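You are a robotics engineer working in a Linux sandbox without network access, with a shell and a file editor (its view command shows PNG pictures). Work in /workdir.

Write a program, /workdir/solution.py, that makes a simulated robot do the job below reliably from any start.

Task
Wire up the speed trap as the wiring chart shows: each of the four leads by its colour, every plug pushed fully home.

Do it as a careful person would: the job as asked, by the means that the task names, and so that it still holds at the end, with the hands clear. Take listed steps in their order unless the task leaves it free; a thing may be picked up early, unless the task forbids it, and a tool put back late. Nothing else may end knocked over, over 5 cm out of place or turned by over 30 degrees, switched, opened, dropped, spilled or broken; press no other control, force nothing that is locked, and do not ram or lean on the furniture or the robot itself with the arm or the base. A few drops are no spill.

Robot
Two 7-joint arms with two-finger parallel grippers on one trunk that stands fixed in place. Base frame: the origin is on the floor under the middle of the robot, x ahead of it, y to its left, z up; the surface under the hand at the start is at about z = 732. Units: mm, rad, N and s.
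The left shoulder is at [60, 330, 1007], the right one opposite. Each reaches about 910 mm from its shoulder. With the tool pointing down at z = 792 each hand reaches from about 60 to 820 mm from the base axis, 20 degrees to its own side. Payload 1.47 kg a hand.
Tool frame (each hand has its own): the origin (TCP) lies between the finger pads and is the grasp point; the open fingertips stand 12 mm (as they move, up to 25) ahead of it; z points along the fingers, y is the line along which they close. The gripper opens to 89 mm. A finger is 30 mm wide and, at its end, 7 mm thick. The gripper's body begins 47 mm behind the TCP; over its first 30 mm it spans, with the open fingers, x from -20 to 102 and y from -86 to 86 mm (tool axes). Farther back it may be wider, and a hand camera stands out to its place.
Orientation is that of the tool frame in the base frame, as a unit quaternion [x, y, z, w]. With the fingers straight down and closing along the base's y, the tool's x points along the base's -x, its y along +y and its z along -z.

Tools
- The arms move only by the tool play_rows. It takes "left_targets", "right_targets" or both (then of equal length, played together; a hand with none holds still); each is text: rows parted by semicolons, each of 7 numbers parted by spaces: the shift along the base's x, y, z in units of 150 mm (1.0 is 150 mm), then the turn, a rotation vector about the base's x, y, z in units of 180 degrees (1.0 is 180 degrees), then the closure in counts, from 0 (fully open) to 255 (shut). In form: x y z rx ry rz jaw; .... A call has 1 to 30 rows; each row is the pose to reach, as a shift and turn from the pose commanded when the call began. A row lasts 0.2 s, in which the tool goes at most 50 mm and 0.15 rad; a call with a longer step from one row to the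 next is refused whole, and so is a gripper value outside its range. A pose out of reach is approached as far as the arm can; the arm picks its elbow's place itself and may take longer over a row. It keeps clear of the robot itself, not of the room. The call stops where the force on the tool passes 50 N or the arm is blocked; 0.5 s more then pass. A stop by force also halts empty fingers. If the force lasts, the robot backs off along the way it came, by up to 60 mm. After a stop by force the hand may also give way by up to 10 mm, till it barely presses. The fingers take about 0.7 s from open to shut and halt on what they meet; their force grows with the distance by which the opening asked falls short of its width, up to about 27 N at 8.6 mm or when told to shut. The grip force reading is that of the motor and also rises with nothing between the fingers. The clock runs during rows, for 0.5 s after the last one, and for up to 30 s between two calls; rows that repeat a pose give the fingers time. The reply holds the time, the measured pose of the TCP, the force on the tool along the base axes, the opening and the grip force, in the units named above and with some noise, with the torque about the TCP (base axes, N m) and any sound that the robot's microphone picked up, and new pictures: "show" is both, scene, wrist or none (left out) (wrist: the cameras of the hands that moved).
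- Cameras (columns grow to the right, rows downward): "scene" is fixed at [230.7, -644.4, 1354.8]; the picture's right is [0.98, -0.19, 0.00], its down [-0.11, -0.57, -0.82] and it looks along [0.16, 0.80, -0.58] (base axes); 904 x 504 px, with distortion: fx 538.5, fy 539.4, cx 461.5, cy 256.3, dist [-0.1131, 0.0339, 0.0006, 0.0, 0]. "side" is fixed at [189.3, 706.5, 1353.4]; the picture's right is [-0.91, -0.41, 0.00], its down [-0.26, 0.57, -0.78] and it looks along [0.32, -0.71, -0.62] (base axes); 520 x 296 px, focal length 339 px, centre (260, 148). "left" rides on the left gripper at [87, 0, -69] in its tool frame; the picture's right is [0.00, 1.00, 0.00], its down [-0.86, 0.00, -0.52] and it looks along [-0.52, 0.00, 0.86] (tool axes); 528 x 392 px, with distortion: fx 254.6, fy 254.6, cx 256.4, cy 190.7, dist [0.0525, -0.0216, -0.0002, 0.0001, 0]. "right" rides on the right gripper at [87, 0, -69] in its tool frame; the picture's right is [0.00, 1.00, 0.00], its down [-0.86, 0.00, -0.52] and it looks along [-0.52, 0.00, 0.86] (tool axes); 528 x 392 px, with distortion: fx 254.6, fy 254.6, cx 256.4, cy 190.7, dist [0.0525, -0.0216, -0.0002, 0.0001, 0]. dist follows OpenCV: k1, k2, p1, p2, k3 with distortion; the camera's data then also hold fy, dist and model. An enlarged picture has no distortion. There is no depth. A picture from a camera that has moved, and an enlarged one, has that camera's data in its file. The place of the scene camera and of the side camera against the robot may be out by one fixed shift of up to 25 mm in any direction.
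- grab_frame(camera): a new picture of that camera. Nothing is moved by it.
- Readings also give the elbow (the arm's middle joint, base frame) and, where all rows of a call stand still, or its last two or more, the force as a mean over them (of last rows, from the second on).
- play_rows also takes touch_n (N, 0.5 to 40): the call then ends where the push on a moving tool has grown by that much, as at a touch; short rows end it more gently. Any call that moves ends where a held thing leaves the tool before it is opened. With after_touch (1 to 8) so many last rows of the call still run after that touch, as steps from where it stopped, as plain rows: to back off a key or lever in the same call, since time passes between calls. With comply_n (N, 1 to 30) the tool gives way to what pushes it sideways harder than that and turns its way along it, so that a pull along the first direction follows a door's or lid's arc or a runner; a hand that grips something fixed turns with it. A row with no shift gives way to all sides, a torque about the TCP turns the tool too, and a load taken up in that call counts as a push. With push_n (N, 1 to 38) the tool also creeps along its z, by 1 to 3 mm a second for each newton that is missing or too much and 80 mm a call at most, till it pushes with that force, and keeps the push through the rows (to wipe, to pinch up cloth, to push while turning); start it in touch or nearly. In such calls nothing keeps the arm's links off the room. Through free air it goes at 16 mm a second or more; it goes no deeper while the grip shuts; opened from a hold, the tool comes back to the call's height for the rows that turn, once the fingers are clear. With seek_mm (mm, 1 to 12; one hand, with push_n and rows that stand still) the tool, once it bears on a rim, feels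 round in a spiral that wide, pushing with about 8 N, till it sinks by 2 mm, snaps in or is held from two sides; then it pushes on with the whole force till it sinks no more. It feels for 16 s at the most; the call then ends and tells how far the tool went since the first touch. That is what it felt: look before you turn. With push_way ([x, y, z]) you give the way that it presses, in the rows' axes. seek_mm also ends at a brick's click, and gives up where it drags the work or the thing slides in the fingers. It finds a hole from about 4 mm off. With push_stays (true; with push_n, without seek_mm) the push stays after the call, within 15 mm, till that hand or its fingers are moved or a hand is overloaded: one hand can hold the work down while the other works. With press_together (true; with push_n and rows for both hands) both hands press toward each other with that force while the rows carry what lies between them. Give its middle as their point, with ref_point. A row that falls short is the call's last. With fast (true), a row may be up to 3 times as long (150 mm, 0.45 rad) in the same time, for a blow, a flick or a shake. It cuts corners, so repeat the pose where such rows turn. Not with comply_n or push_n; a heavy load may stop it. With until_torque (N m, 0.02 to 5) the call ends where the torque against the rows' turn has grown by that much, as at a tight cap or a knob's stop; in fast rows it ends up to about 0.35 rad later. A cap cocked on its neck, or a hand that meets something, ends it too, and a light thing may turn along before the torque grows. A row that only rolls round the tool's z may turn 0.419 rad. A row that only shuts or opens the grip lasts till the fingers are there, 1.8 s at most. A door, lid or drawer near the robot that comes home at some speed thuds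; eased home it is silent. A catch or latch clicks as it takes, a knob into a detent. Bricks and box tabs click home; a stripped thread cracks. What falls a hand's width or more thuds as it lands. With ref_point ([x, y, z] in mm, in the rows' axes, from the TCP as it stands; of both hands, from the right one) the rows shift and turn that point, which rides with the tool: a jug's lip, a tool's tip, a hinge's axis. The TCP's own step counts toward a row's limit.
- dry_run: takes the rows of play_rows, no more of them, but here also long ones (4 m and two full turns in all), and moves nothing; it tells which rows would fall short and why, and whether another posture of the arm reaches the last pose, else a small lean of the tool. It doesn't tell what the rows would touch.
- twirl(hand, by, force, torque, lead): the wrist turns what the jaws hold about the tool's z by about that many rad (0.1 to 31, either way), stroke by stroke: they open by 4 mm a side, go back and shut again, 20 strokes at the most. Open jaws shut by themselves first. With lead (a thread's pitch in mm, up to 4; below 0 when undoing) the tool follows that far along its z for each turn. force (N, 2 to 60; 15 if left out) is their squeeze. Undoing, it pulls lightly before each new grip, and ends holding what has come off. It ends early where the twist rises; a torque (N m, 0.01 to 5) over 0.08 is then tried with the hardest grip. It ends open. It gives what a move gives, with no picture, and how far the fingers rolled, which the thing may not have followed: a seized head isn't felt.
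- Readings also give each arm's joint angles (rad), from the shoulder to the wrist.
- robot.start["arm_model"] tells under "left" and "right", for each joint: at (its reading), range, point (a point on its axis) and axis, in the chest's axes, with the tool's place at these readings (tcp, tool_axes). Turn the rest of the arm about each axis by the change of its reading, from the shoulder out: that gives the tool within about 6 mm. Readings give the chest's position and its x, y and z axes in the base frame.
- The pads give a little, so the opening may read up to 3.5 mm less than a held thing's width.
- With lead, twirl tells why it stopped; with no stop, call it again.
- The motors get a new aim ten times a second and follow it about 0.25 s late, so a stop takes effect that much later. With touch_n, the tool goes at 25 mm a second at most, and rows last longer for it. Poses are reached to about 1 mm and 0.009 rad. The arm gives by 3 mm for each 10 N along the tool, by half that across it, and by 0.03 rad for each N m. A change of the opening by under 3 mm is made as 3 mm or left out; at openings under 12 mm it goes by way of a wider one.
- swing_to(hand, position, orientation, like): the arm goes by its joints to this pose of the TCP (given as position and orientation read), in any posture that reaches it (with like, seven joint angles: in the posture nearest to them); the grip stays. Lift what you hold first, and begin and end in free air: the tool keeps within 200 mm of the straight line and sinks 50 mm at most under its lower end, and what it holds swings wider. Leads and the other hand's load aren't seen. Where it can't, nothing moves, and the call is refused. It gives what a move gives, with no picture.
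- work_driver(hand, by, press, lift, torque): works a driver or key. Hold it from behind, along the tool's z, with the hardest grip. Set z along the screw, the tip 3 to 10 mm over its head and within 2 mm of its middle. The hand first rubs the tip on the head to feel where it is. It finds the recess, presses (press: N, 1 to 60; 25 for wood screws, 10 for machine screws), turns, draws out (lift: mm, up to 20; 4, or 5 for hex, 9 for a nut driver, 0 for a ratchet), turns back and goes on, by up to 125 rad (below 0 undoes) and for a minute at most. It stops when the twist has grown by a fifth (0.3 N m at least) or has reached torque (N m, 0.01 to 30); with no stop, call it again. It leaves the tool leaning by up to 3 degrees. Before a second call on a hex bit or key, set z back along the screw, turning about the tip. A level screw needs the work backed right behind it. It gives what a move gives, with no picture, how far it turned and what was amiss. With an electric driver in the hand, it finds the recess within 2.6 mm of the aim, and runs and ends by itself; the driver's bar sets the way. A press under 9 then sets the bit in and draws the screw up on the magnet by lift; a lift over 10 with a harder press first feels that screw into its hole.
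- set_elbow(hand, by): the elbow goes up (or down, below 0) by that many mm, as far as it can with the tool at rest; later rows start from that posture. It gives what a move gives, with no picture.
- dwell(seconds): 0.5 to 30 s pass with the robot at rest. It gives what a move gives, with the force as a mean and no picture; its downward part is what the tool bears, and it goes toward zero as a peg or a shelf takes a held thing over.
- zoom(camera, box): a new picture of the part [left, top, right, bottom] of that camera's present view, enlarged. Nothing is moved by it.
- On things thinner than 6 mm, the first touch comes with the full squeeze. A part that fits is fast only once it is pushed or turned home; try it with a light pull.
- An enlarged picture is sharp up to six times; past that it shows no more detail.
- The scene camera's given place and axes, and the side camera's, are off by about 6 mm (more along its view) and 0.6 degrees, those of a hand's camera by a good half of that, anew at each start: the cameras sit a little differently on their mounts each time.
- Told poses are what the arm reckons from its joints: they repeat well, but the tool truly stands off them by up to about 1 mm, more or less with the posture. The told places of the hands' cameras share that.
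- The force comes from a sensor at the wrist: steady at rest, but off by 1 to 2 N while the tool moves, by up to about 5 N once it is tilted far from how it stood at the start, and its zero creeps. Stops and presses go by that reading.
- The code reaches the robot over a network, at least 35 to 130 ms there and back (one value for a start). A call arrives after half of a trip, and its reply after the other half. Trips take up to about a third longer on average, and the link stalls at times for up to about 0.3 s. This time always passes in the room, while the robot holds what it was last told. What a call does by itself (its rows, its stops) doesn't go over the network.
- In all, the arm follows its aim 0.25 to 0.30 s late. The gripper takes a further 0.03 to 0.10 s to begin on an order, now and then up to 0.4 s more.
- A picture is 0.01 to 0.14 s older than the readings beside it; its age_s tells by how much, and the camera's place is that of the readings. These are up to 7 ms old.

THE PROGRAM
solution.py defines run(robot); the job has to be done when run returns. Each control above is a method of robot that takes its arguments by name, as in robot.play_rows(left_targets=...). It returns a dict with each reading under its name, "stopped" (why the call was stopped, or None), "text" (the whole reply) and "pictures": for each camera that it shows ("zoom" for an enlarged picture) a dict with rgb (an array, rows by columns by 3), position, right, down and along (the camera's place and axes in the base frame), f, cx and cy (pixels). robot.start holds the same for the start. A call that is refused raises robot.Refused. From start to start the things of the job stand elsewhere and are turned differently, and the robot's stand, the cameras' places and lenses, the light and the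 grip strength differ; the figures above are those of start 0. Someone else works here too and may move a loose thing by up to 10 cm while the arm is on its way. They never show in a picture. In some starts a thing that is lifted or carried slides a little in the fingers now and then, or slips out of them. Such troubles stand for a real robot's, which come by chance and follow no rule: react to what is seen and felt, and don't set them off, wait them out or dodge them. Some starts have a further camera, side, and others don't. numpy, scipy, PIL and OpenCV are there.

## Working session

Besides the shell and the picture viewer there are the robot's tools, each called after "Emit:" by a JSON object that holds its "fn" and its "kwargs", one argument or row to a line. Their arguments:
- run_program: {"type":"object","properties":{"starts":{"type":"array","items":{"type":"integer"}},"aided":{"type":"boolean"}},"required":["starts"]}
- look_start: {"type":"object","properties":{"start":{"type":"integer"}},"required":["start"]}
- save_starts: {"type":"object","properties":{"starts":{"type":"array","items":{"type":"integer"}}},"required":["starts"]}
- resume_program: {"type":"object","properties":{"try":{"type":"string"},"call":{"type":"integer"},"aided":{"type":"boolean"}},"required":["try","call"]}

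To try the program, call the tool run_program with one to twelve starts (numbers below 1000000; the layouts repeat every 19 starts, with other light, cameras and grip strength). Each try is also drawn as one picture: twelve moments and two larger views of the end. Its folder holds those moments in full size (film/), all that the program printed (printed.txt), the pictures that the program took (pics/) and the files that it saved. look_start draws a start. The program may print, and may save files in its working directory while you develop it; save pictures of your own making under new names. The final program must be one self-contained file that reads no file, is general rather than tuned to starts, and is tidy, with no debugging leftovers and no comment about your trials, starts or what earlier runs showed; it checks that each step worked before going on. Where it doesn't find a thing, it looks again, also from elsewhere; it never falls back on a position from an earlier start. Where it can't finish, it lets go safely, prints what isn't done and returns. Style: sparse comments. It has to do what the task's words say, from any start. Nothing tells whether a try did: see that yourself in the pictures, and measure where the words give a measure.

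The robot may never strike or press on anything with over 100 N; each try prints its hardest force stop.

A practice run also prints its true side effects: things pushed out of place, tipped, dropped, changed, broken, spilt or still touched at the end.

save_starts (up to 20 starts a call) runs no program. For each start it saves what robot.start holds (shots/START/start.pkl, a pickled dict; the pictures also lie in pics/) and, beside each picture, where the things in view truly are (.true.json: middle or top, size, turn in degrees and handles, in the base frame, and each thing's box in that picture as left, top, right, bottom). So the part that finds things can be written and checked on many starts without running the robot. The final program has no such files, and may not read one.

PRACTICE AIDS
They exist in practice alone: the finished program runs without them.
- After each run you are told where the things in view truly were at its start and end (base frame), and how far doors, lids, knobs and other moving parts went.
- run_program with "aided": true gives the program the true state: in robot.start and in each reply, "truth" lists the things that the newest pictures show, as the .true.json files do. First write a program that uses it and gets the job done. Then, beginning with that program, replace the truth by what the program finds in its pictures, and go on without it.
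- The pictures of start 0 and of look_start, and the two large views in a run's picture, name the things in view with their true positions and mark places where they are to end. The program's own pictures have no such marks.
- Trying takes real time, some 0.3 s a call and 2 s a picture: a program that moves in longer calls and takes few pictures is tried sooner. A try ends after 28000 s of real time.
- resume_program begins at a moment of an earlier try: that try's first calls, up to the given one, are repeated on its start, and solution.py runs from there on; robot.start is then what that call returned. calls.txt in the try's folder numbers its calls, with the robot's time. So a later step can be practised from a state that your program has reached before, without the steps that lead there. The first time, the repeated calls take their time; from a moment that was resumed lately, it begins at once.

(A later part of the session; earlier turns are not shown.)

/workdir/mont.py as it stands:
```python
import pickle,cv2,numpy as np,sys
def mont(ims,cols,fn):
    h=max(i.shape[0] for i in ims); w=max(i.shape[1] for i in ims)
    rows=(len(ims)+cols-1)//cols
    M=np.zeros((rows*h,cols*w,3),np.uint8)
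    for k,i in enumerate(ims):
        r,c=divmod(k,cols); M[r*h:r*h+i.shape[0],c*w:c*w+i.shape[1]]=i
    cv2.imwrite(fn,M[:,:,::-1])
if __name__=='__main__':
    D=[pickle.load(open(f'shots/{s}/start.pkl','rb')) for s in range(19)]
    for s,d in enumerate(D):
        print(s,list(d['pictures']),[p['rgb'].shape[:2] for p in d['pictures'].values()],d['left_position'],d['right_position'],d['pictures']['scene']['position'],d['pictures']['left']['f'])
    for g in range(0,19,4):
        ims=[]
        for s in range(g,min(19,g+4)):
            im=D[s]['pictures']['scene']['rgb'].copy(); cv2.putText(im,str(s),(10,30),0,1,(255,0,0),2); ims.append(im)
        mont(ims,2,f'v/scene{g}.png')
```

View /workdir/v/a.png

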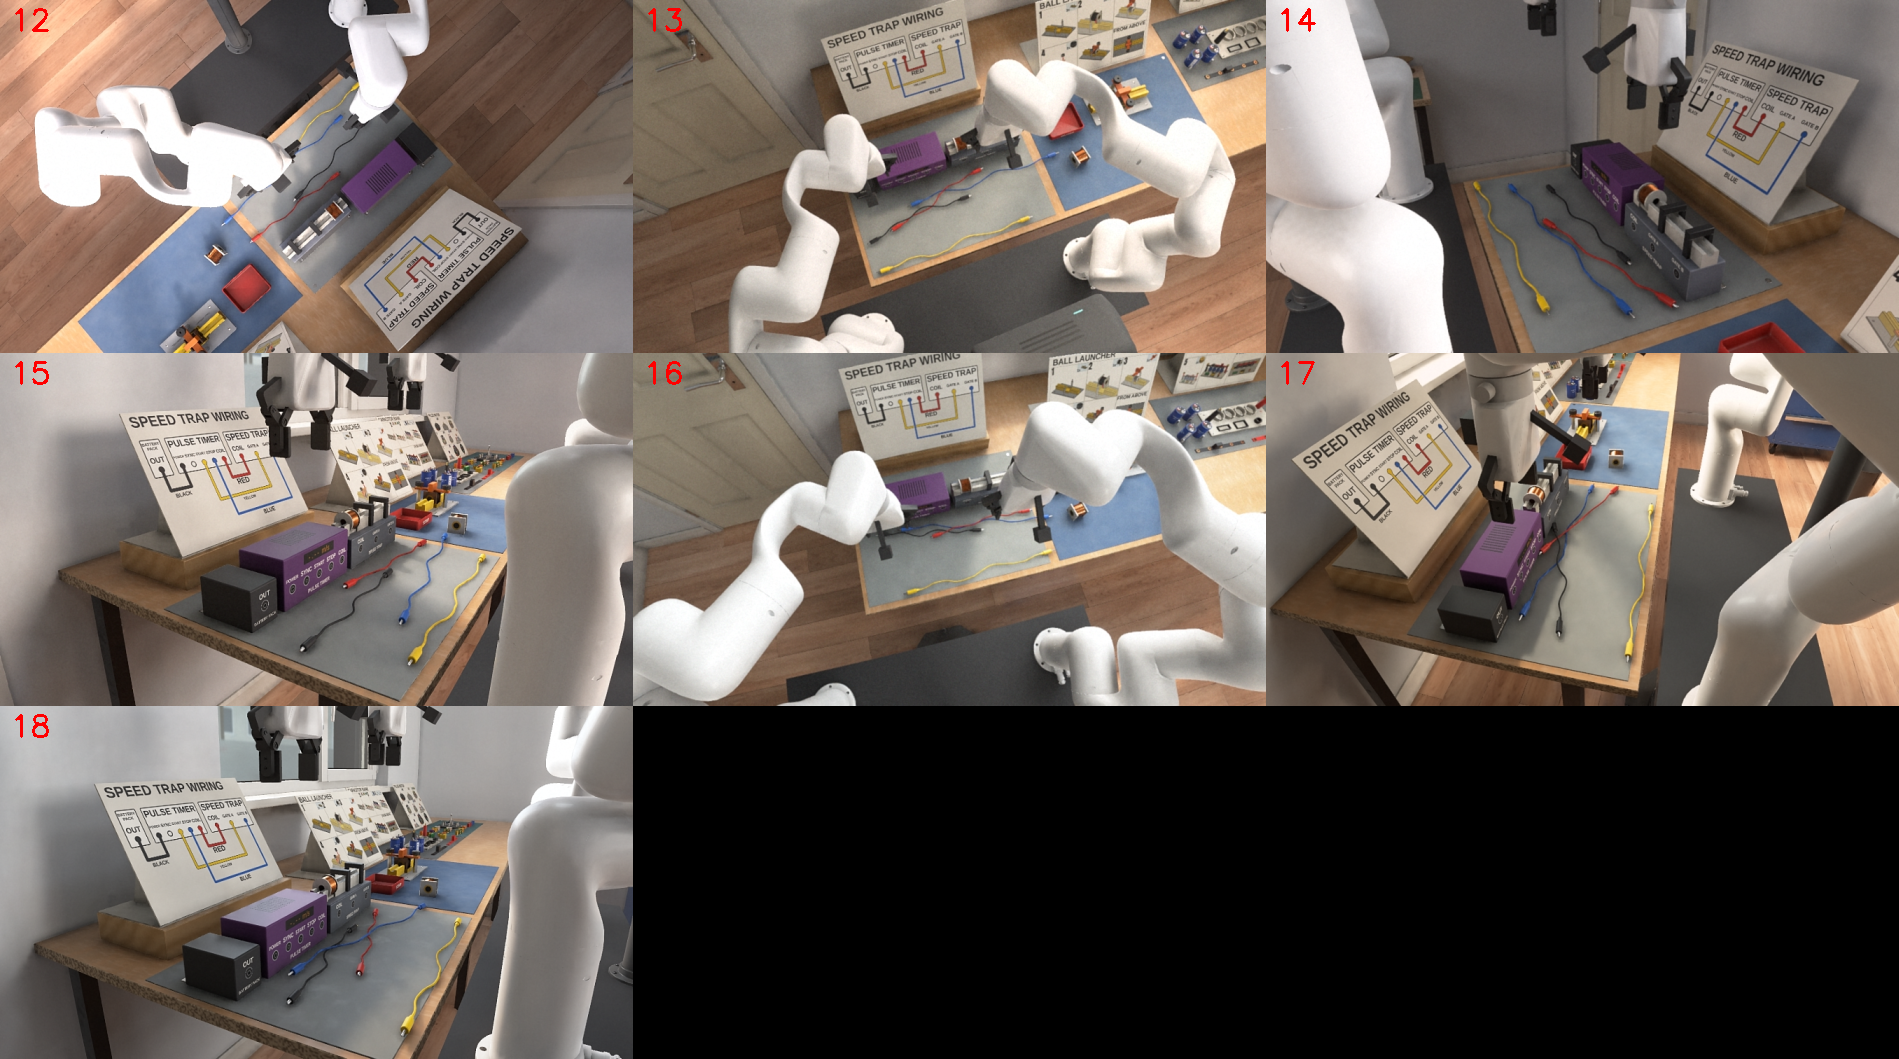

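```bash
cd /workdir; cat > base.py <<'E'
import numpy as np, cv2, pickle
from scipy.spatial.transform import Rotation as Rot
DOWN=np.diag([-1.,1,-1])
def rz(a): return Rot.from_rotvec([0,0,a]).as_matrix()
def ry(a): return Rot.from_rotvec([0,a,0]).as_matrix()
def rx(a): return Rot.from_rotvec([a,0,0]).as_matrix()
class Arm:
    def __init__(s,robot,name):
        s.r=robot; s.n=name; st=robot.start
        s.p=np.array(st[name+'_position'],float); s.R=Rot.from_quat(st[name+'_orientation']).as_matrix(); s.jaw=0; s.last=st
    def go(s,p=None,R=None,jaw=None,step=45,turn=.14,hold=0,**kw):
        p=s.p if p is None else np.array(p,float); R=s.R if R is None else R
        jaw=s.jaw if jaw is None else jaw
        d=p-s.p; w=Rot.from_matrix(R@s.R.T).as_rotvec()
        n=max(1,int(np.ceil(max(np.linalg.norm(d)/step,np.linalg.norm(w)/turn))))
        rows=[np.r_[d*k/n/150,w*k/n/np.pi] for k in range(1,n+1)]
        rows+=[rows[-1]]*hold
        t=';'.join(' '.join(f'{v:.6f}' for v in r)+f' {int(jaw)}' for r in rows)
        o=s.r.play_rows(**{s.n+'_targets':t},**kw)
        s.p=p; s.R=R; s.jaw=jaw; s.last=o
        print(s.n,'go',np.round(p,1),'->',o[s.n+'_position'],o[s.n+'_orientation'],'w',o[s.n+'_gripper_width'],'F',o[s.n+'_contact_force'],o['stopped'],'t',o['clock'])
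        return o
E
cat > e1.py <<'E'
def run(robot):
    L=Arm(robot,'left'); R=Arm(robot,'right')
    S={}
    R.go([380,-300,1100])
    L.go([400,150,900],DOWN)
    S['a']=robot.grab_frame(camera='left')
    print(S['a']['text'])
    S['b']=robot.zoom(camera='left',box=[132,98,396,294])
    print(S['b']['text'])
    print({k:(v if k!='rgb' else v.shape) for k,v in S['b']['pictures']['zoom'].items()})
    L.go([420,150,830],ry(-.6)@DOWN)
    S['c']=robot.grab_frame(camera='left')
    S['d']=robot.zoom(camera='left',box=[132,0,396,196])
    S['d2']=robot.zoom(camera='left',box=[0,0,528,392])
    S['d3']=robot.zoom(camera='left',box=[0,50,528,150])
    L.go([420,0,830])
    S['e']=robot.grab_frame(camera='left')
    S['f']=robot.zoom(camera='left',box=[132,0,396,196])
    L.go([420,-100,830])
    S['g']=robot.grab_frame(camera='left')
    L.go([420,150,900],DOWN)
    L.go([318,178,800],rz(np.pi/2)@DOWN)
    S['h']=robot.grab_frame(camera='left')
    S['i']=robot.zoom(camera='left',box=[190,100,322,198])
    for j in (100,150,180,200,220,240,255,0):
        L.go(jaw=j)
    for k,v in S.items():
        print(k,{c:(p['rgb'].shape,p['f'],p['cx'],p['cy'],p['along']) for c,p in v['pictures'].items()})
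    pickle.dump(S,open('S.pkl','wb'))
E
cat base.py e1.py > solution.py
```

```text
(no output)
```

Emit:
{"fn": "run_program", "kwargs": {
  "starts": [0],
  "aided": true
}}

```text
start 0: the program ran to its end; ended at 24 s after 26 calls; force stops 0; side effects: none; picture: runs/002_start0/film.png
truly, at the start (base frame, mm): yellow lead middle [226.0, 54.0, 735.0]; yellow plug middle [222.0, 282.0, 738.0], turned 8.0 degrees; yellow plug middle [231.0, -174.0, 738.0], turned 20.0 degrees; blue lead middle [354.0, 22.0, 735.0]; blue plug middle [330.0, 257.0, 738.0], turned 11.0 degrees; blue plug middle [378.0, -213.0, 738.0], turned 12.0 degrees; red lead middle [324.0, 23.0, 735.0]; red plug middle [318.0, 178.0, 738.0], turned 177.0 degrees; red plug middle [331.0, -133.0, 738.0], turned 107.0 degrees; black lead middle [414.0, 101.0, 735.0]; black plug middle [434.0, 255.0, 738.0], turned 145.0 degrees; black plug middle [393.0, -54.0, 738.0], turned 19.0 degrees
truly, at the end (base frame, mm): yellow lead middle [226.0, 54.0, 735.0]; yellow plug middle [222.0, 282.0, 738.0], turned 8.0 degrees; yellow plug middle [231.0, -174.0, 738.0], turned 20.0 degrees; blue lead middle [354.0, 22.0, 735.0]; blue plug middle [330.0, 257.0, 738.0], turned 11.0 degrees; blue plug middle [378.0, -213.0, 738.0], turned 12.0 degrees; red lead middle [324.0, 23.0, 735.0]; red plug middle [318.0, 178.0, 738.0], turned 177.0 degrees; red plug middle [331.0, -133.0, 738.0], turned 107.0 degrees; black lead middle [414.0, 101.0, 735.0]; black plug middle [434.0, 255.0, 738.0], turned 145.0 degrees; black plug middle [393.0, -54.0, 738.0], turned 19.0 degrees; new coil middle [360.0, -400.0, 755.0], turned -82.0 degrees; scrap tray middle [500.0, -400.0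, 746.0], turned -90.0 degrees; clamp nut middle [464.0, -620.0, 804.0], turned -90.0 degrees
': 0.016, 'rgb': (393, 528, 3)}
left go [420. 150. 830.] -> [420.2, 149.3, 829.8] [0.0, 0.956, 0.0, 0.295] w 88.8 F [-0.2, -0.4, -0.2] None t 5.3
left go [420.   0. 830.] -> [420.0, 0.8, 829.7] [-0.001, 0.956, 0.001, 0.294] w 88.8 F [-0.3, -0.4, -0.3] None t 8.0
left go [ 420. -100.  830.] -> [420.6, -99.5, 829.6] [-0.002, 0.956, 0.002, 0.294] w 88.8 F [0.4, -0.7, -0.2] None t 9.3
left go [420. 150. 900.] -> [418.6, 150.6, 899.5] [0.002, 1.0, 0.0, 0.0] w 88.8 F [-0.2, 0.2, 0.4] None t 11.2
left go [318. 178. 800.] -> [317.8, 178.0, 799.5] [0.708, -0.706, -0.002, 0.001] w 88.8 F [0.0, -0.1, -0.1] None t 14.9
left go [318. 178. 800.] -> [317.8, 177.9, 799.5] [0.708, -0.706, -0.002, 0.001] w 54.0 F [0.1, 0.1, 0.2] None t 16.2
left go [318. 178. 800.] -> [317.8, 177.9, 799.5] [0.708, -0.706, -0.002, 0.001] w 36.9 F [0.0, 0.0, 0.0] None t 17.4
left go [318. 178. 800.] -> [317.8, 177.9, 799.5] [0.708, -0.706, -0.002, 0.001] w 26.1 F [0.1, 0.0, -0.2] None t 18.4
left go [318. 178. 800.] -> [317.9, 177.9, 799.5] [0.708, -0.706, -0.002, 0.001] w 18.9 F [-0.2, 0.0, 0.0] None t 19.4
left go [318. 178. 800.] -> [317.8, 177.9, 799.5] [0.708, -0.706, -0.002, 0.001] w 12.0 F [0.1, 0.1, 0.2] None t 20.3
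left go [318. 178. 800.] -> [317.8, 177.9, 799.5] [0.708, -0.706, -0.002, 0.001] w 6.0 F [-0.1, 0.1, 0.1] None t 21.3
left go [318. 178. 800.] -> [317.8, 177.9, 799.5] [0.708, -0.706, -0.002, 0.001] w 0.0 F [-0.3, 0.1, 0.1] None t 22.3
left go [318. 178. 800.] -> [317.8, 177.9, 799.5] [0.708, -0.706, -0.002, 0.001] w 88.8 F [-0.3, 0.0, 0.1] None t 23.7
a {'left': ((392, 528, 3), 254.6, 256.4, 190.7, array([ 0.5142,  0.0045, -0.8576]))}
b {'zoom': ((393, 528, 3), 513.8, 249.1, 185.7, array([ 0.5153,  0.0037, -0.857 ]))}
c {'left': ((392, 528, 3), 254.6, 256.4, 190.7, array([ 0.9089,  0.0031, -0.4171]))}
d {'zoom': ((393, 528, 3), 515.5, 249.1, 379.8, array([ 0.9088,  0.0034, -0.4172]))}
d2 {'zoom': ((393, 528, 3), 260.9, 256.2, 191.1, array([ 0.9088,  0.004 , -0.4174]))}
d3 {'zoom': ((393, 528, 3), 262.5, 256.5, 204.7, array([ 0.9088,  0.004 , -0.4174]))}
e {'left': ((392, 528, 3), 254.6, 256.4, 190.7, array([ 0.909 ,  0.0046, -0.4167]))}
f {'zoom': ((393, 528, 3), 515.5, 249.1, 379.8, array([ 0.909 ,  0.0046, -0.4168]))}
g {'left': ((392, 528, 3), 254.6, 256.4, 190.7, array([ 0.9086,  0.0062, -0.4175]))}
h {'left': ((392, 528, 3), 254.6, 256.4, 190.7, array([-0.0052,  0.5196, -0.8544]))}
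i {'zoom': ((393, 528, 3), 1021.6, 265.5, 362.4, array([-0.0052,  0.5196, -0.8544]))}
```

```bash
cd /workdir; ls runs/002_start0 runs/002_start0/pics; head -60 runs/002_start0/printed.txt; python3 - <<'E'
import pickle
from mont import mont
S=pickle.load(open('runs/002_start0/S.pkl','rb'))
mont([list(S[k]['pictures'].values())[0]['rgb'] for k in 'a b c d e f g h i'.split()],3,'v/a.png')
E
```

```text
runs/002_start0:
S.pkl
calls.txt
film
film.png
pics
printed.txt
solution.py

runs/002_start0/pics:
000_left.json
000_left.png
000_right.json
000_right.png
000_scene.json
000_scene.png
000_side.json
000_side.png
003_left.json
003_left.png
004_zoom.json
004_zoom.png
007_left.json
007_left.png
008_zoom.json
008_zoom.png
009_zoom.json
009_zoom.png
010_zoom.json
010_zoom.png
012_left.json
012_left.png
013_zoom.json
013_zoom.png
015_left.json
015_left.png
019_left.json
019_left.png
020_zoom.json
020_zoom.png
right go [ 380. -300. 1100.] -> [380.4, -300.2, 1100.0] [0.0, 1.0, 0.002, 0.0] w 88.8 F [0.6, 0.1, -0.3] None t 1.6
left go [400. 150. 900.] -> [400.2, 150.7, 899.3] [-0.001, 1.0, 0.003, -0.003] w 88.8 F [0.3, 0.2, -0.2] None t 3.4
taken
2.02 times; it has an f, cx and cy of its own
{'position': array([313.9, 150.9, 969.2]), 'right': array([-0.0027,  1.    ,  0.0026]), 'down': array([0.857 , 0.0009, 0.5153]), 'along': array([ 0.5153,  0.0037, -0.857 ]), 'f': 513.8, 'cx': 249.1, 'cy': 185.7, 'age_s': 0.016, 'rgb': (393, 528, 3)}
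left go [420. 150. 830.] -> [420.2, 149.3, 829.8] [0.0, 0.956, 0.0, 0.295] w 88.8 F [-0.2, -0.4, -0.2] None t 5.3
left go [420.   0. 830.] -> [420.0, 0.8, 829.7] [-0.001, 0.956, 0.001, 0.294] w 88.8 F [-0.3, -0.4, -0.3] None t 8.0
left go [ 420. -100.  830.] -> [420.6, -99.5, 829.6] [-0.002, 0.956, 0.002, 0.294] w 88.8 F [0.4, -0.7, -0.2] None t 9.3
left go [420. 150. 900.] -> [418.6, 150.6, 899.5] [0.002, 1.0, 0.0, 0.0] w 88.8 F [-0.2, 0.2, 0.4] None t 11.2
left go [318. 178. 800.] -> [317.8, 178.0, 799.5] [0.708, -0.706, -0.002, 0.001] w 88.8 F [0.0, -0.1, -0.1] None t 14.9
left go [318. 178. 800.] -> [317.8, 177.9, 799.5] [0.708, -0.706, -0.002, 0.001] w 54.0 F [0.1, 0.1, 0.2] None t 16.2
left go [318. 178. 800.] -> [317.8, 177.9, 799.5] [0.708, -0.706, -0.002, 0.001] w 36.9 F [0.0, 0.0, 0.0] None t 17.4
left go [318. 178. 800.] -> [317.8, 177.9, 799.5] [0.708, -0.706, -0.002, 0.001] w 26.1 F [0.1, 0.0, -0.2] None t 18.4
left go [318. 178. 800.] -> [317.9, 177.9, 799.5] [0.708, -0.706, -0.002, 0.001] w 18.9 F [-0.2, 0.0, 0.0] None t 19.4
left go [318. 178. 800.] -> [317.8, 177.9, 799.5] [0.708, -0.706, -0.002, 0.001] w 12.0 F [0.1, 0.1, 0.2] None t 20.3
left go [318. 178. 800.] -> [317.8, 177.9, 799.5] [0.708, -0.706, -0.002, 0.001] w 6.0 F [-0.1, 0.1, 0.1] None t 21.3
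left go [318. 178. 800.] -> [317.8, 177.9, 799.5] [0.708, -0.706, -0.002, 0.001] w 0.0 F [-0.3, 0.1, 0.1] None t 22.3
left go [318. 178. 800.] -> [317.8, 177.9, 799.5] [0.708, -0.706, -0.002, 0.001] w 88.8 F [-0.3, 0.0, 0.1] None t 23.7
a {'left': ((392, 528, 3), 254.6, 256.4, 190.7, array([ 0.5142,  0.0045, -0.8576]))}
b {'zoom': ((393, 528, 3), 513.8, 249.1, 185.7, array([ 0.5153,  0.0037, -0.857 ]))}
c {'left': ((392, 528, 3), 254.6, 256.4, 190.7, array([ 0.9089,  0.0031, -0.4171]))}
d {'zoom': ((393, 528, 3), 515.5, 249.1, 379.8, array([ 0.9088,  0.0034, -0.4172]))}
d2 {'zoom': ((393, 528, 3), 260.9, 256.2, 191.1, array([ 0.9088,  0.004 , -0.4174]))}
d3 {'zoom': ((393, 528, 3), 262.5, 256.5, 204.7, array([ 0.9088,  0.004 , -0.4174]))}
e {'left': ((392, 528, 3), 254.6, 256.4, 190.7, array([ 0.909 ,  0.0046, -0.4167]))}
f {'zoom': ((393, 528, 3), 515.5, 249.1, 379.8, array([ 0.909 ,  0.0046, -0.4168]))}
g {'left': ((392, 528, 3), 254.6, 256.4, 190.7, array([ 0.9086,  0.0062, -0.4175]))}
h {'left': ((392, 528, 3), 254.6, 256.4, 190.7, array([-0.0052,  0.5196, -0.8544]))}
i {'zoom': ((393, 528, 3), 1021.6, 265.5, 362.4, array([-0.0052,  0.5196, -0.8544]))}
```

View /workdir/v/a.png

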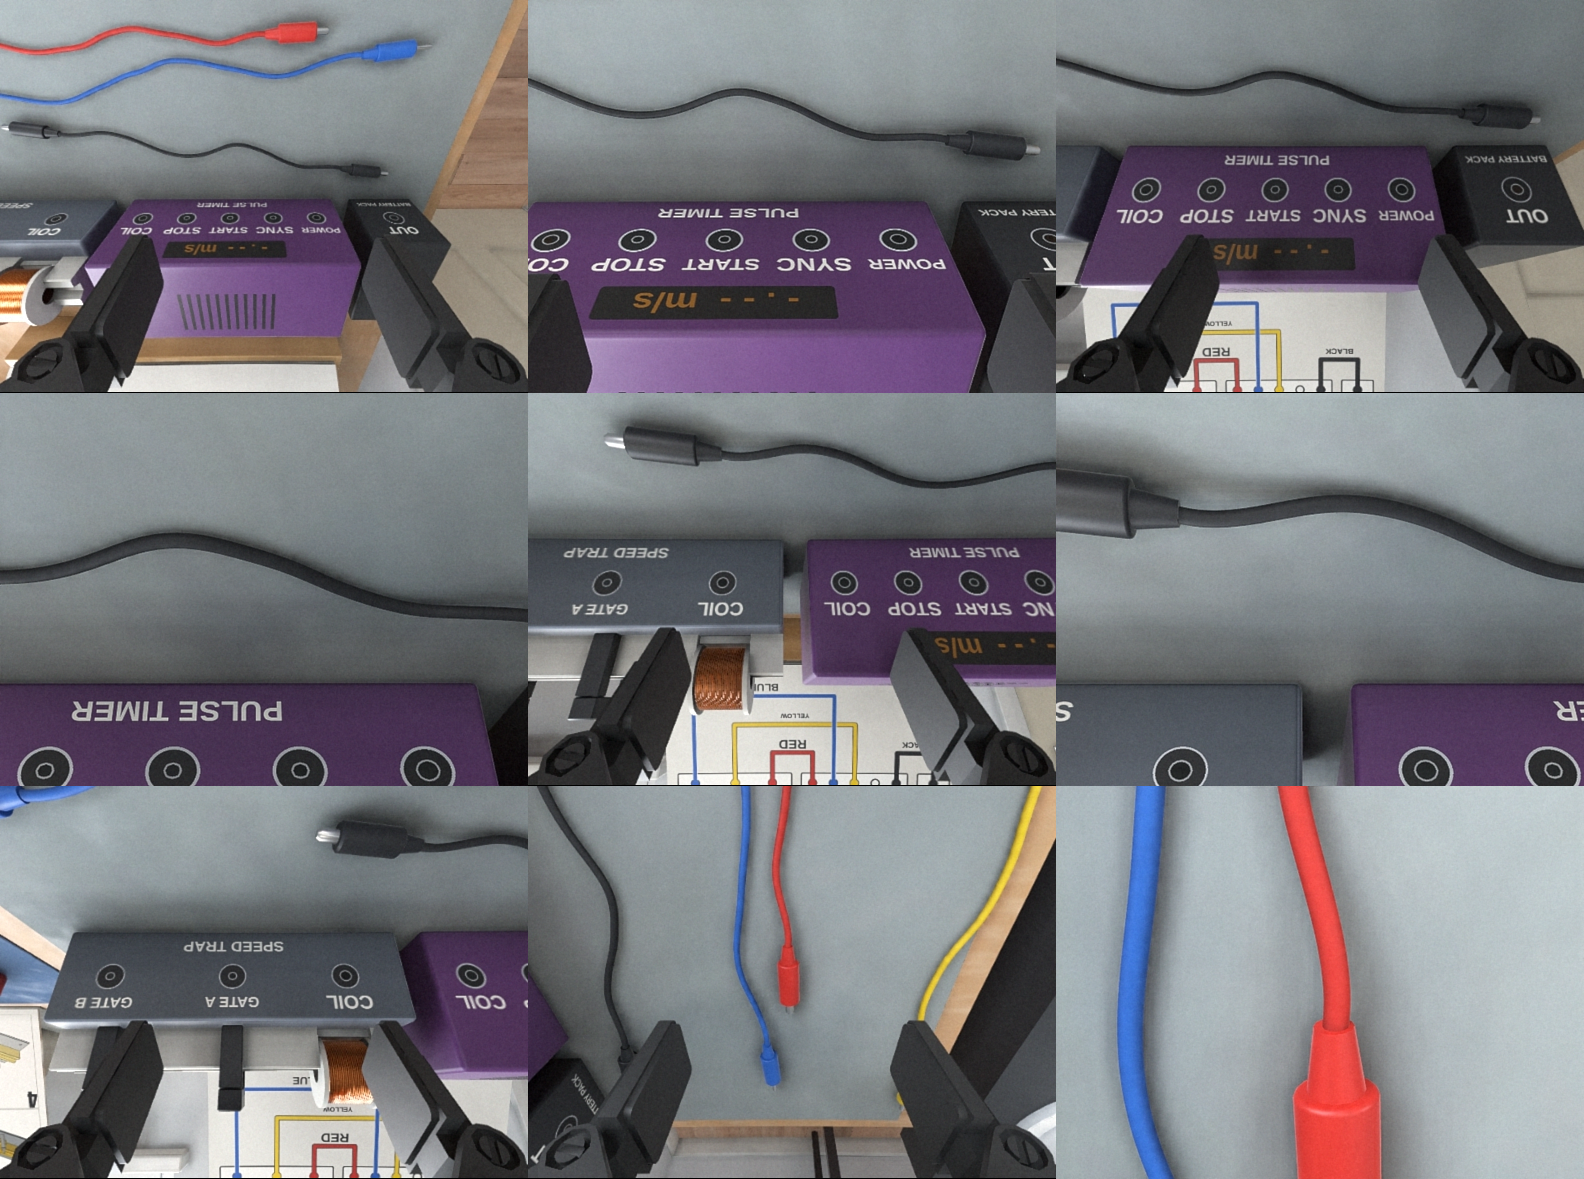

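```bash
cd /workdir; cat > camlib.py <<'E'
import numpy as np, cv2
class Cam:
    def __init__(s,p):
        s.rgb=p['rgb']; s.pos=np.array(p['position'],float)
        A=np.array([p['right'],p['down'],p['along']],float).T
        u,_,v=np.linalg.svd(A); s.R=u@v
        s.f=p['f']; s.fy=p.get('fy',p['f']); s.cx=p['cx']; s.cy=p['cy']; s.dist=np.array(p.get('dist',np.zeros(5)),float)
    def proj(s,P):
        c=(np.asarray(P,float)-s.pos)@s.R
        x=c[...,0]/c[...,2]; y=c[...,1]/c[...,2]
        k1,k2,p1,p2,k3=s.dist; r=x*x+y*y; g=1+r*(k1+r*(k2+r*k3))
        xd=x*g+2*p1*x*y+p2*(r+2*x*x); yd=y*g+p1*(r+2*y*y)+2*p2*x*y
        o=np.stack([xd*s.f+s.cx,yd*s.fy+s.cy],-1)
        o[(c[...,2]<=0)|(r>2.2)]=-1e4
        return o
    def ray(s,uv):
        uv=np.asarray(uv,float); K=np.array([[s.f,0,s.cx],[0,s.fy,s.cy],[0,0,1]])
        n=cv2.undistortPoints(uv.reshape(-1,1,2),K,s.dist).reshape(uv.shape)
        d=np.concatenate([n,np.ones(n.shape[:-1]+(1,))],-1)@s.R.T
        return d/np.linalg.norm(d,axis=-1,keepdims=True)
    def plane(s,uv,o,n):
        d=s.ray(uv); t=((np.asarray(o)-s.pos)@n)/(d@n)
        return s.pos+d*t[...,None]
    def warp(s,P):
        m=s.proj(P).astype(np.float32)
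        return cv2.remap(s.rgb,m[...,0],m[...,1],cv2.INTER_LINEAR)
def tri(cams,uvs):
    A=np.zeros((3,3)); b=np.zeros(3)
    for c,uv in zip(cams,uvs):
        d=c.ray(np.array(uv,float)); M=np.eye(3)-np.outer(d,d); A+=M; b+=M@c.pos
    return np.linalg.solve(A,b)
E
python3 - <<'E'
import pickle,numpy as np,cv2
from camlib import *
from mont import mont
from scipy.spatial.transform import Rotation as Rot
S=pickle.load(open('runs/002_start0/S.pkl','rb'))
C={k:Cam(list(v['pictures'].values())[0]) for k,v in S.items()}
for n,a,c in [('coil',(143,218),(90,189)),('stop',(187,218),(155,189)),('start',(230,218),(219,189)),('sync',(273,218),(282,189)),('power',(317,218),(345,189)),('out',(392,218),(460,189))]:
    print(n,tri([C['a'],C['c']],[a,c]))
print(tri([C['e'],C['g']],[(195,189),(345,189)]),tri([C['e'],C['g']],[(79,189),(232,189)]),C['g'].plane(np.array([110,189.]),[520,0,0],np.array([1,0,0])))
ims=[]
for s in range(19):
    d=pickle.load(open(f'shots/{s}/start.pkl','rb'))
    X,Y=np.meshgrid(np.arange(720,200,-2.),np.arange(420,-480,-2.),indexing='ij')
    P=np.stack([X,Y,0*X+733],-1)
    l=Cam(d['pictures']['left']); r=Cam(d['pictures']['right'])
    im=np.where((Y>(l.pos[1]+r.pos[1])/2)[...,None],l.warp(P),r.warp(P)).copy()
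    for x in (500,550,600): cv2.line(im,(0,(720-x)//2),(450,(720-x)//2),(0,255,0),1)
    cv2.line(im,(210,0),(210,260),(0,255,0),1)
    cv2.putText(im,str(s),(10,30),0,1,(255,0,0),2); ims.append(im)
    for h in ('left','right'):
        c=Cam(d['pictures'][h]); R=Rot.from_quat(d[h+'_orientation']).as_matrix()
        print(s,h,np.round(R.T@(c.pos-d[h+'_position']),1),np.round(R.T@c.R[:,2],4),np.round(R.T@c.R[:,0],4),d[h+'_orientation'],c.cx,c.cy,c.dist[:2]) if s<5 else 0
mont(ims,4,'v/a.png')
E
```

```text
coil [467.52386328  39.70860858 764.93388629]
stop [467.8334632   82.47352968 764.75263207]
start [468.30822673 125.32396396 764.43865401]
sync [468.42206716 168.43534247 764.35032067]
power [468.70463515 212.00997929 764.12443787]
out [467.37414413 286.12914485 764.93652803]
[464.6718882  -38.76701768 765.89958122] [ 464.87468056 -114.29871401  765.80750772] [ 520.         -228.50834763  739.86367651]
0 left [ 86.3   0.8 -69.3] [-0.517   0.0019  0.856 ] [ 2.5e-03  1.0e+00 -7.0e-04] [0.0, 1.0, 0.0, 0.0] 256.4 190.7 [ 0.0525 -0.0216]
0 right [ 86.6   0.3 -69.4] [-5.17e-01  5.00e-04  8.56e-01] [1.4e-03 1.0e+00 3.0e-04] [0.0, 1.0, 0.001, 0.0] 256.4 190.7 [ 0.0525 -0.0216]
1 left [ 86.    0.9 -69.5] [-5.173e-01 -3.000e-04  8.558e-01] [-2.e-03  1.e+00 -8.e-04] [0.0, 1.0, 0.0, 0.0] 256.4 190.7 [ 0.0525 -0.0216]
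1 right [ 87.4  -0.2 -69.2] [-0.5171 -0.0009  0.8559] [-0.0016  1.      0.    ] [-0.001, 1.0, 0.0, 0.0] 256.4 190.7 [ 0.0525 -0.0216]
2 left [ 85.6  -0.  -69.3] [-0.5183  0.0022  0.8552] [-2.0e-04  1.0e+00 -2.7e-03] [-0.001, 1.0, 0.0, 0.0] 256.4 190.7 [ 0.0525 -0.0216]
2 right [ 87.2   0.1 -70. ] [-0.5185  0.0021  0.8551] [-1.0e-04  1.0e+00 -2.5e-03] [-0.001, 1.0, 0.0, 0.0] 256.4 190.7 [ 0.0525 -0.0216]
3 left [ 86.8  -1.1 -69.5] [-5.167e-01 -6.000e-04  8.562e-01] [-3.e-04  1.e+00  5.e-04] [-0.002, 1.0, 0.0, 0.0] 256.4 190.7 [ 0.0525 -0.0216]
3 right [ 86.7   0.3 -69.8] [-0.5169 -0.001   0.8561] [-5.e-04  1.e+00  9.e-04] [-0.001, 1.0, -0.002, 0.0] 256.4 190.7 [ 0.0525 -0.0216]
4 left [ 87.5   0.9 -69.4] [-5.176e-01 -2.000e-04  8.556e-01] [-1.4e-03  1.0e+00 -6.0e-04] [0.0, 1.0, 0.001, 0.0] 256.4 190.7 [ 0.0525 -0.0216]
4 right [ 86.5  -0.2 -69.9] [-5.166e-01  1.000e-04  8.562e-01] [-5.e-04  1.e+00 -4.e-04] [0.0, 1.0, 0.001, 0.001] 256.4 190.7 [ 0.0525 -0.0216]
```

View /workdir/v/a.png

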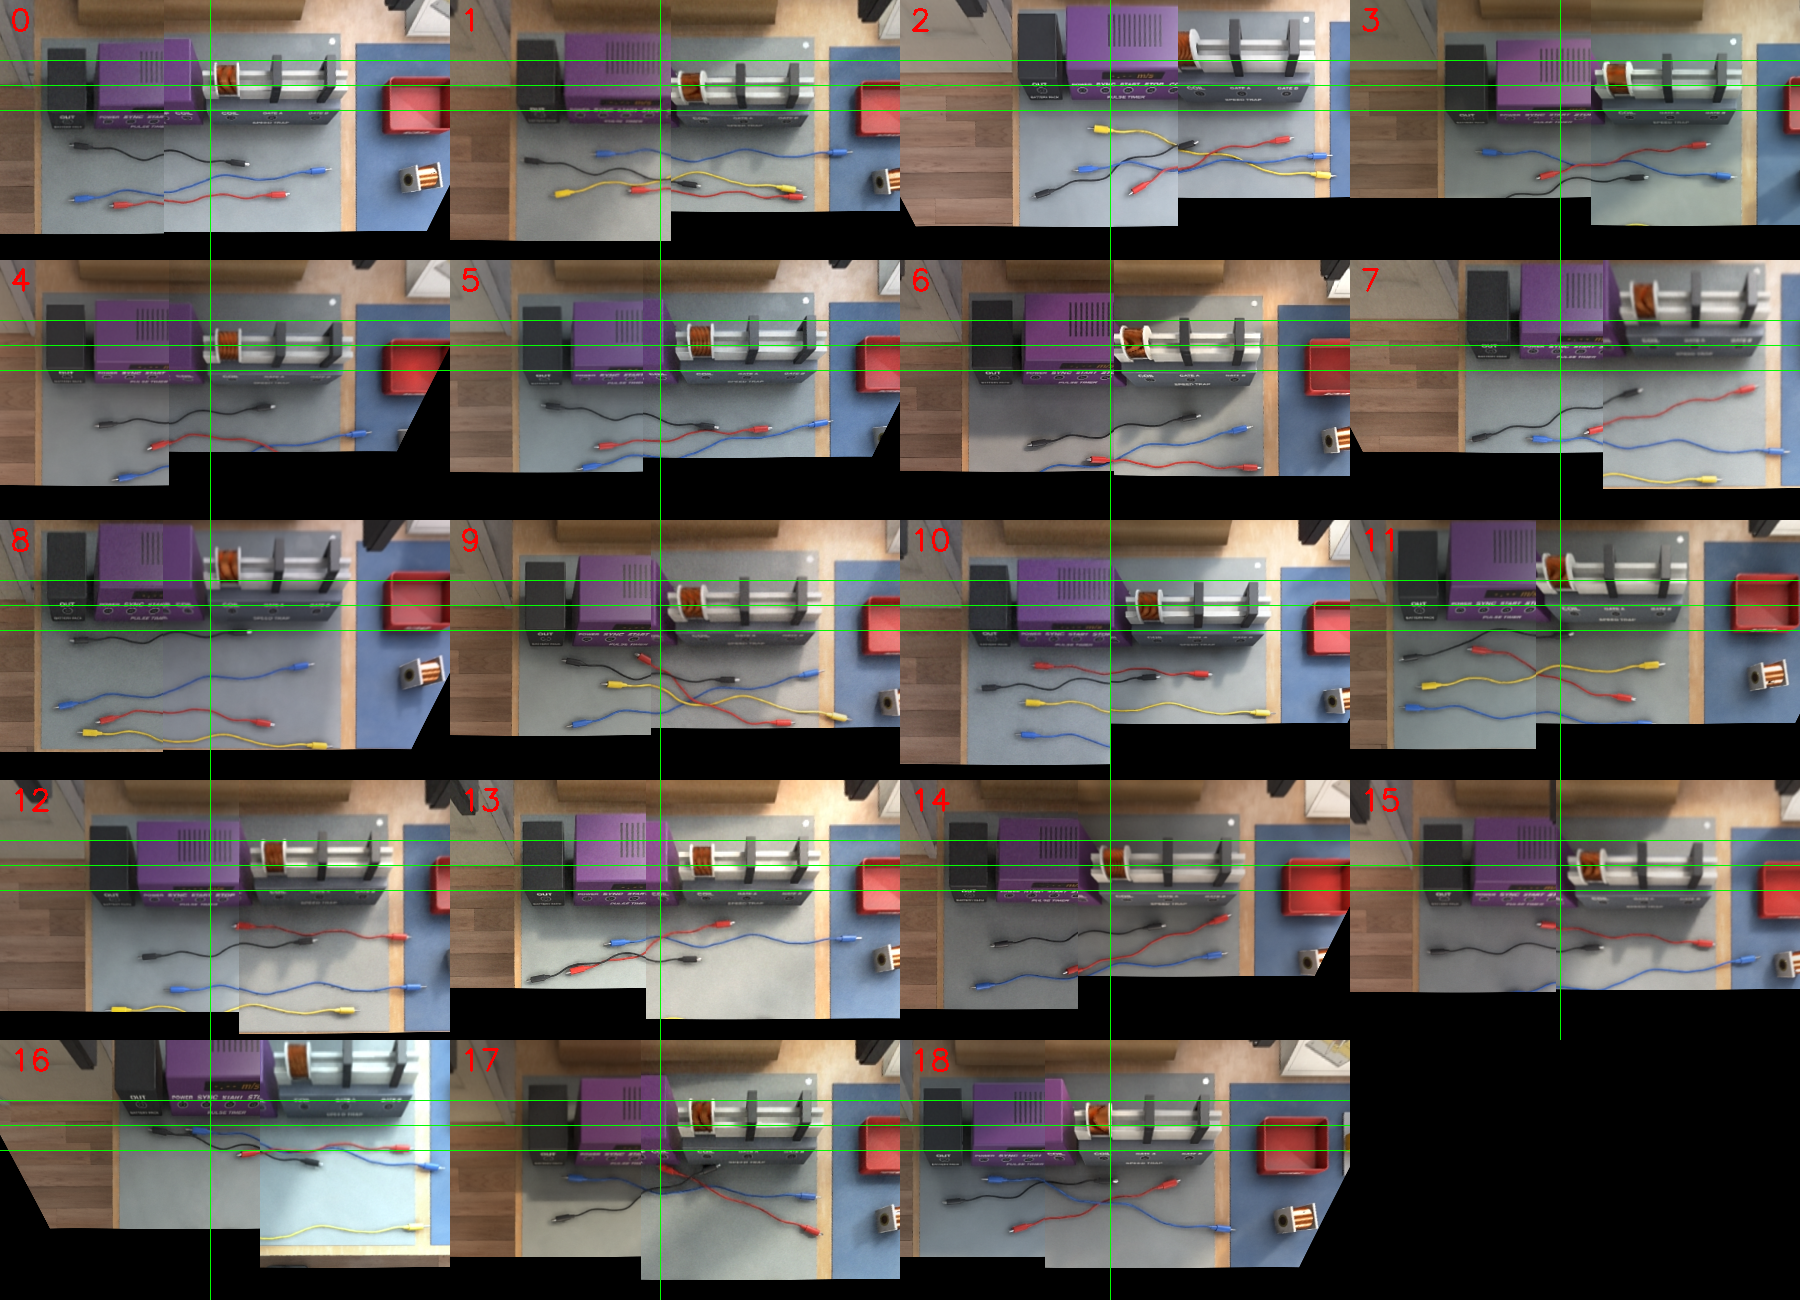

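```bash
cd /workdir; cat camlib.py >> base.py; cat >> base.py <<'E'
def zoom_at(robot,name,cam,P,times,size):
    u,v=cam.proj(np.array([P],float))[0]; w,h=size[0]/times/2,size[1]/times/2
    u=np.clip(u,w,size[0]-w); v=np.clip(v,h,size[1]-h)
    return robot.zoom(camera=name,box=[int(round(x)) for x in (u-w,v-h,u+w,v+h)])['pictures']['zoom']
E
cat > e2.py <<'E'
def run(robot):
    L=Arm(robot,'left'); R=Arm(robot,'right')
    S={}
    sc=Cam(robot.start['pictures']['scene'])
    R.go([380,-400,1100])
    L.go([400,100,880],DOWN,jaw=195,hold=4)
    S['g0']=zoom_at(robot,'scene',sc,[400,100,940],2.5,(904,504)); S['g0']['st']=L.last['text']
    L.go([400,100,880],rz(np.pi/2+.3)@DOWN,hold=2)
    S['g1']=zoom_at(robot,'scene',sc,[400,100,940],2.5,(904,504)); S['g1']['st']=L.last['text']
    L.go(jaw=0)
    S['g2']=zoom_at(robot,'scene',sc,[400,100,940],2.5,(904,504)); S['g2']['st']=L.last['text']
    L.go([400,100,880],rz(.4)@DOWN,jaw=220,hold=4)
    S['g3']=zoom_at(robot,'scene',sc,[400,100,940],2.5,(904,504)); S['g3']['st']=L.last['text']
    S['f0']=robot.grab_frame(camera='left')['pictures']['left']
    S['f1']=robot.zoom(camera='left',box=[168,200,344,331])['pictures']['zoom']
    L.go([420,60,830],ry(-.6)@DOWN,jaw=0,hold=2)
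    S['s0']=robot.grab_frame(camera='left')['pictures']['left']
    c=Cam(S['s0'])
    S['s1']=zoom_at(robot,'left',c,[470,60,765],5,(528,392))
    S['s2']=zoom_at(robot,'left',c,[470,190,765],4,(528,392))
    S['s3']=zoom_at(robot,'left',c,[470,-40,765],4,(528,392))
    for k in ('f0','s0'):
        print(S[k]['position'])
    print(L.last['text'])
    print(robot.dry_run(left_targets='0 0 0.5 0 0 0 0;0 0 0.5 0 0 -0.25 0;0 0 0.5 0 0 -0.5 0;0 -5 0 0 0 0 0'))
    pickle.dump(S,open('S.pkl','wb'))
E
cat base.py e2.py > solution.py
```

```text
(no output)
```

Emit:
{"fn": "run_program", "kwargs": {
  "starts": [3]
}}

```text
start 3: the program ran to its end; ended at 16 s after 17 calls; force stops 0; side effects: none; picture: runs/003_start3/film.png
truly, at the start (base frame, mm): yellow lead middle [260.0, -110.0, 735.0]; yellow plug middle [262.0, 118.0, 738.0], turned 6.0 degrees; yellow plug middle [257.0, -338.0, 738.0], turned 18.0 degrees; blue lead middle [391.0, -88.0, 735.0]; blue plug middle [413.0, 147.0, 738.0], turned 163.0 degrees; blue plug middle [366.0, -323.0, 738.0], turned 6.0 degrees; red lead middle [402.0, -119.0, 737.0]; red plug middle [368.0, 33.0, 738.0], turned 12.0 degrees; red plug middle [427.0, -273.0, 738.0], turned -175.0 degrees; black lead middle [345.0, 4.0, 735.0]; black plug middle [309.0, 155.0, 738.0], turned -176.0 degrees; black plug middle [363.0, -150.0, 738.0], turned 8.0 degrees; new coil middle [360.0, -500.0, 755.0], turned -82.0 degrees; wiring chart middle [784.0, -60.0, 923.0], turned -90.0 degrees; scrap tray middle [500.0, -500.0, 746.0], turned -90.0 degrees
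truly, at the end (base frame, mm): yellow lead middle [260.0, -110.0, 735.0]; yellow plug middle [262.0, 118.0, 738.0], turned 6.0 degrees; yellow plug middle [257.0, -338.0, 738.0], turned 18.0 degrees; blue lead middle [391.0, -88.0, 735.0]; blue plug middle [413.0, 147.0, 738.0], turned 163.0 degrees; blue plug middle [366.0, -323.0, 738.0], turned 6.0 degrees; red lead middle [402.0, -119.0, 737.0]; red plug middle [368.0, 33.0, 738.0], turned 12.0 degrees; red plug middle [427.0, -273.0, 738.0], turned -175.0 degrees; black lead middle [345.0, 4.0, 735.0]; black plug middle [309.0, 155.0, 738.0], turned -176.0 degrees; black plug middle [363.0, -150.0, 738.0], turned 8.0 degrees; new coil middle [360.0, -500.0, 755.0], turned -82.0 degrees; wiring chart middle [784.0, -60.0, 923.0], turned -90.0 degrees; scrap tray middle [500.0, -500.0, 746.0], turned -90.0 degrees; clamp nut middle [464.0, -720.0, 804.0], turned -90.0 degrees
right go [ 380. -400. 1100.] -> [379.8, -400.6, 1099.9] [-0.001, 1.0, 0.0, 0.0] w 88.8 F [-0.5, 0.2, -0.1] None t 1.5
left go [400. 100. 880.] -> [400.4, 100.2, 880.0] [-0.001, 1.0, 0.001, -0.002] w 20.8 F [0.0, 0.0, 0.1] None t 3.7
left go [400. 100. 880.] -> [400.1, 99.8, 880.2] [0.805, -0.593, 0.0, 0.0] w 20.8 F [-0.1, -0.2, -0.1] None t 7.7
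left go [400. 100. 880.] -> [400.1, 99.8, 880.2] [0.805, -0.593, 0.0, 0.0] w 88.8 F [-0.1, -0.2, -0.1] None t 9.3
left go [400. 100. 880.] -> [400.1, 99.9, 880.3] [-0.199, 0.98, -0.001, -0.001] w 12.3 F [0.1, 0.0, 0.0] None t 13.0
left go [420.  60. 830.] -> [419.7, 60.0, 829.9] [0.0, 0.956, 0.0, 0.295] w 88.8 F [-0.1, 0.1, -0.1] None t 15.6
[320.4  64.9 949.9]
[309.1  59.1 838.6]
clock: 15.6
left_position: [419.7, 60.0, 829.9]
left_orientation: [0.0, 0.956, 0.0, 0.295]
left_contact_force: [-0.1, 0.1, -0.1]
left_mean force: [-0.08, 0.09, -0.36]
left_ft_torque: [0.04, -0.06, -0.02]
left_gripper_width: 88.8
left_finger_force: 0.0
left_joint angles: [0.813, 0.045, -0.129, 2.531, -1.363, 0.367, -1.199]
left_elbow: [109.9, 287.1, 1296.9]
right_position: [379.8, -400.4, 1099.9]
right_orientation: [0.0, 1.0, -0.002, 0.0]
right_contact_force: [-0.4, 0.1, -0.1]
right_mean force: [-0.35, 0.16, -0.09]
right_ft_torque: [-0.01, -0.06, 0.0]
right_gripper_width: 88.8
right_finger_force: 0.0
right_joint angles: [1.134, -0.923, -0.771, 2.077, -0.609, 1.782, -2.683]
right_elbow: [3.8, -537.1, 1214.1]
left joints allow a turn about the tool's z of: [1.745, -4.189]
chest position: [0.1, 0.0, 1006.9]
chest axes: [[1.0, 0.0, 0.0], [0.0, 1.0, 0.0], [0.0, 0.0, 1.0]]
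{'stopped': None, 'text': 'left hand would fall short: row 3, 4 (row 3: joint 7 at its end (1 is at the shoulder); short by 1.0 mm and 0.279 rad; no clear posture reaches the last pose from here)', 'left hand would fall short': 'row 3, 4 (row 3: joint 7 at its end (1 is at the shoulder); short by 1.0 mm and 0.279 rad; no clear posture reaches the last pose from here)', 'pictures': {}}
```

```bash
cd /workdir; python3 - <<'E'
import pickle
from mont import mont
S=pickle.load(open('runs/003_start3/S.pkl','rb'))
mont([S[k]['rgb'] for k in 'g0 g1 g2 g3'.split()],2,'v/a.png')
mont([S[k]['rgb'] for k in 'f0 f1 s0 s1 s2 s3'.split()],3,'v/b.png')
E
```

```text
(no output)
```

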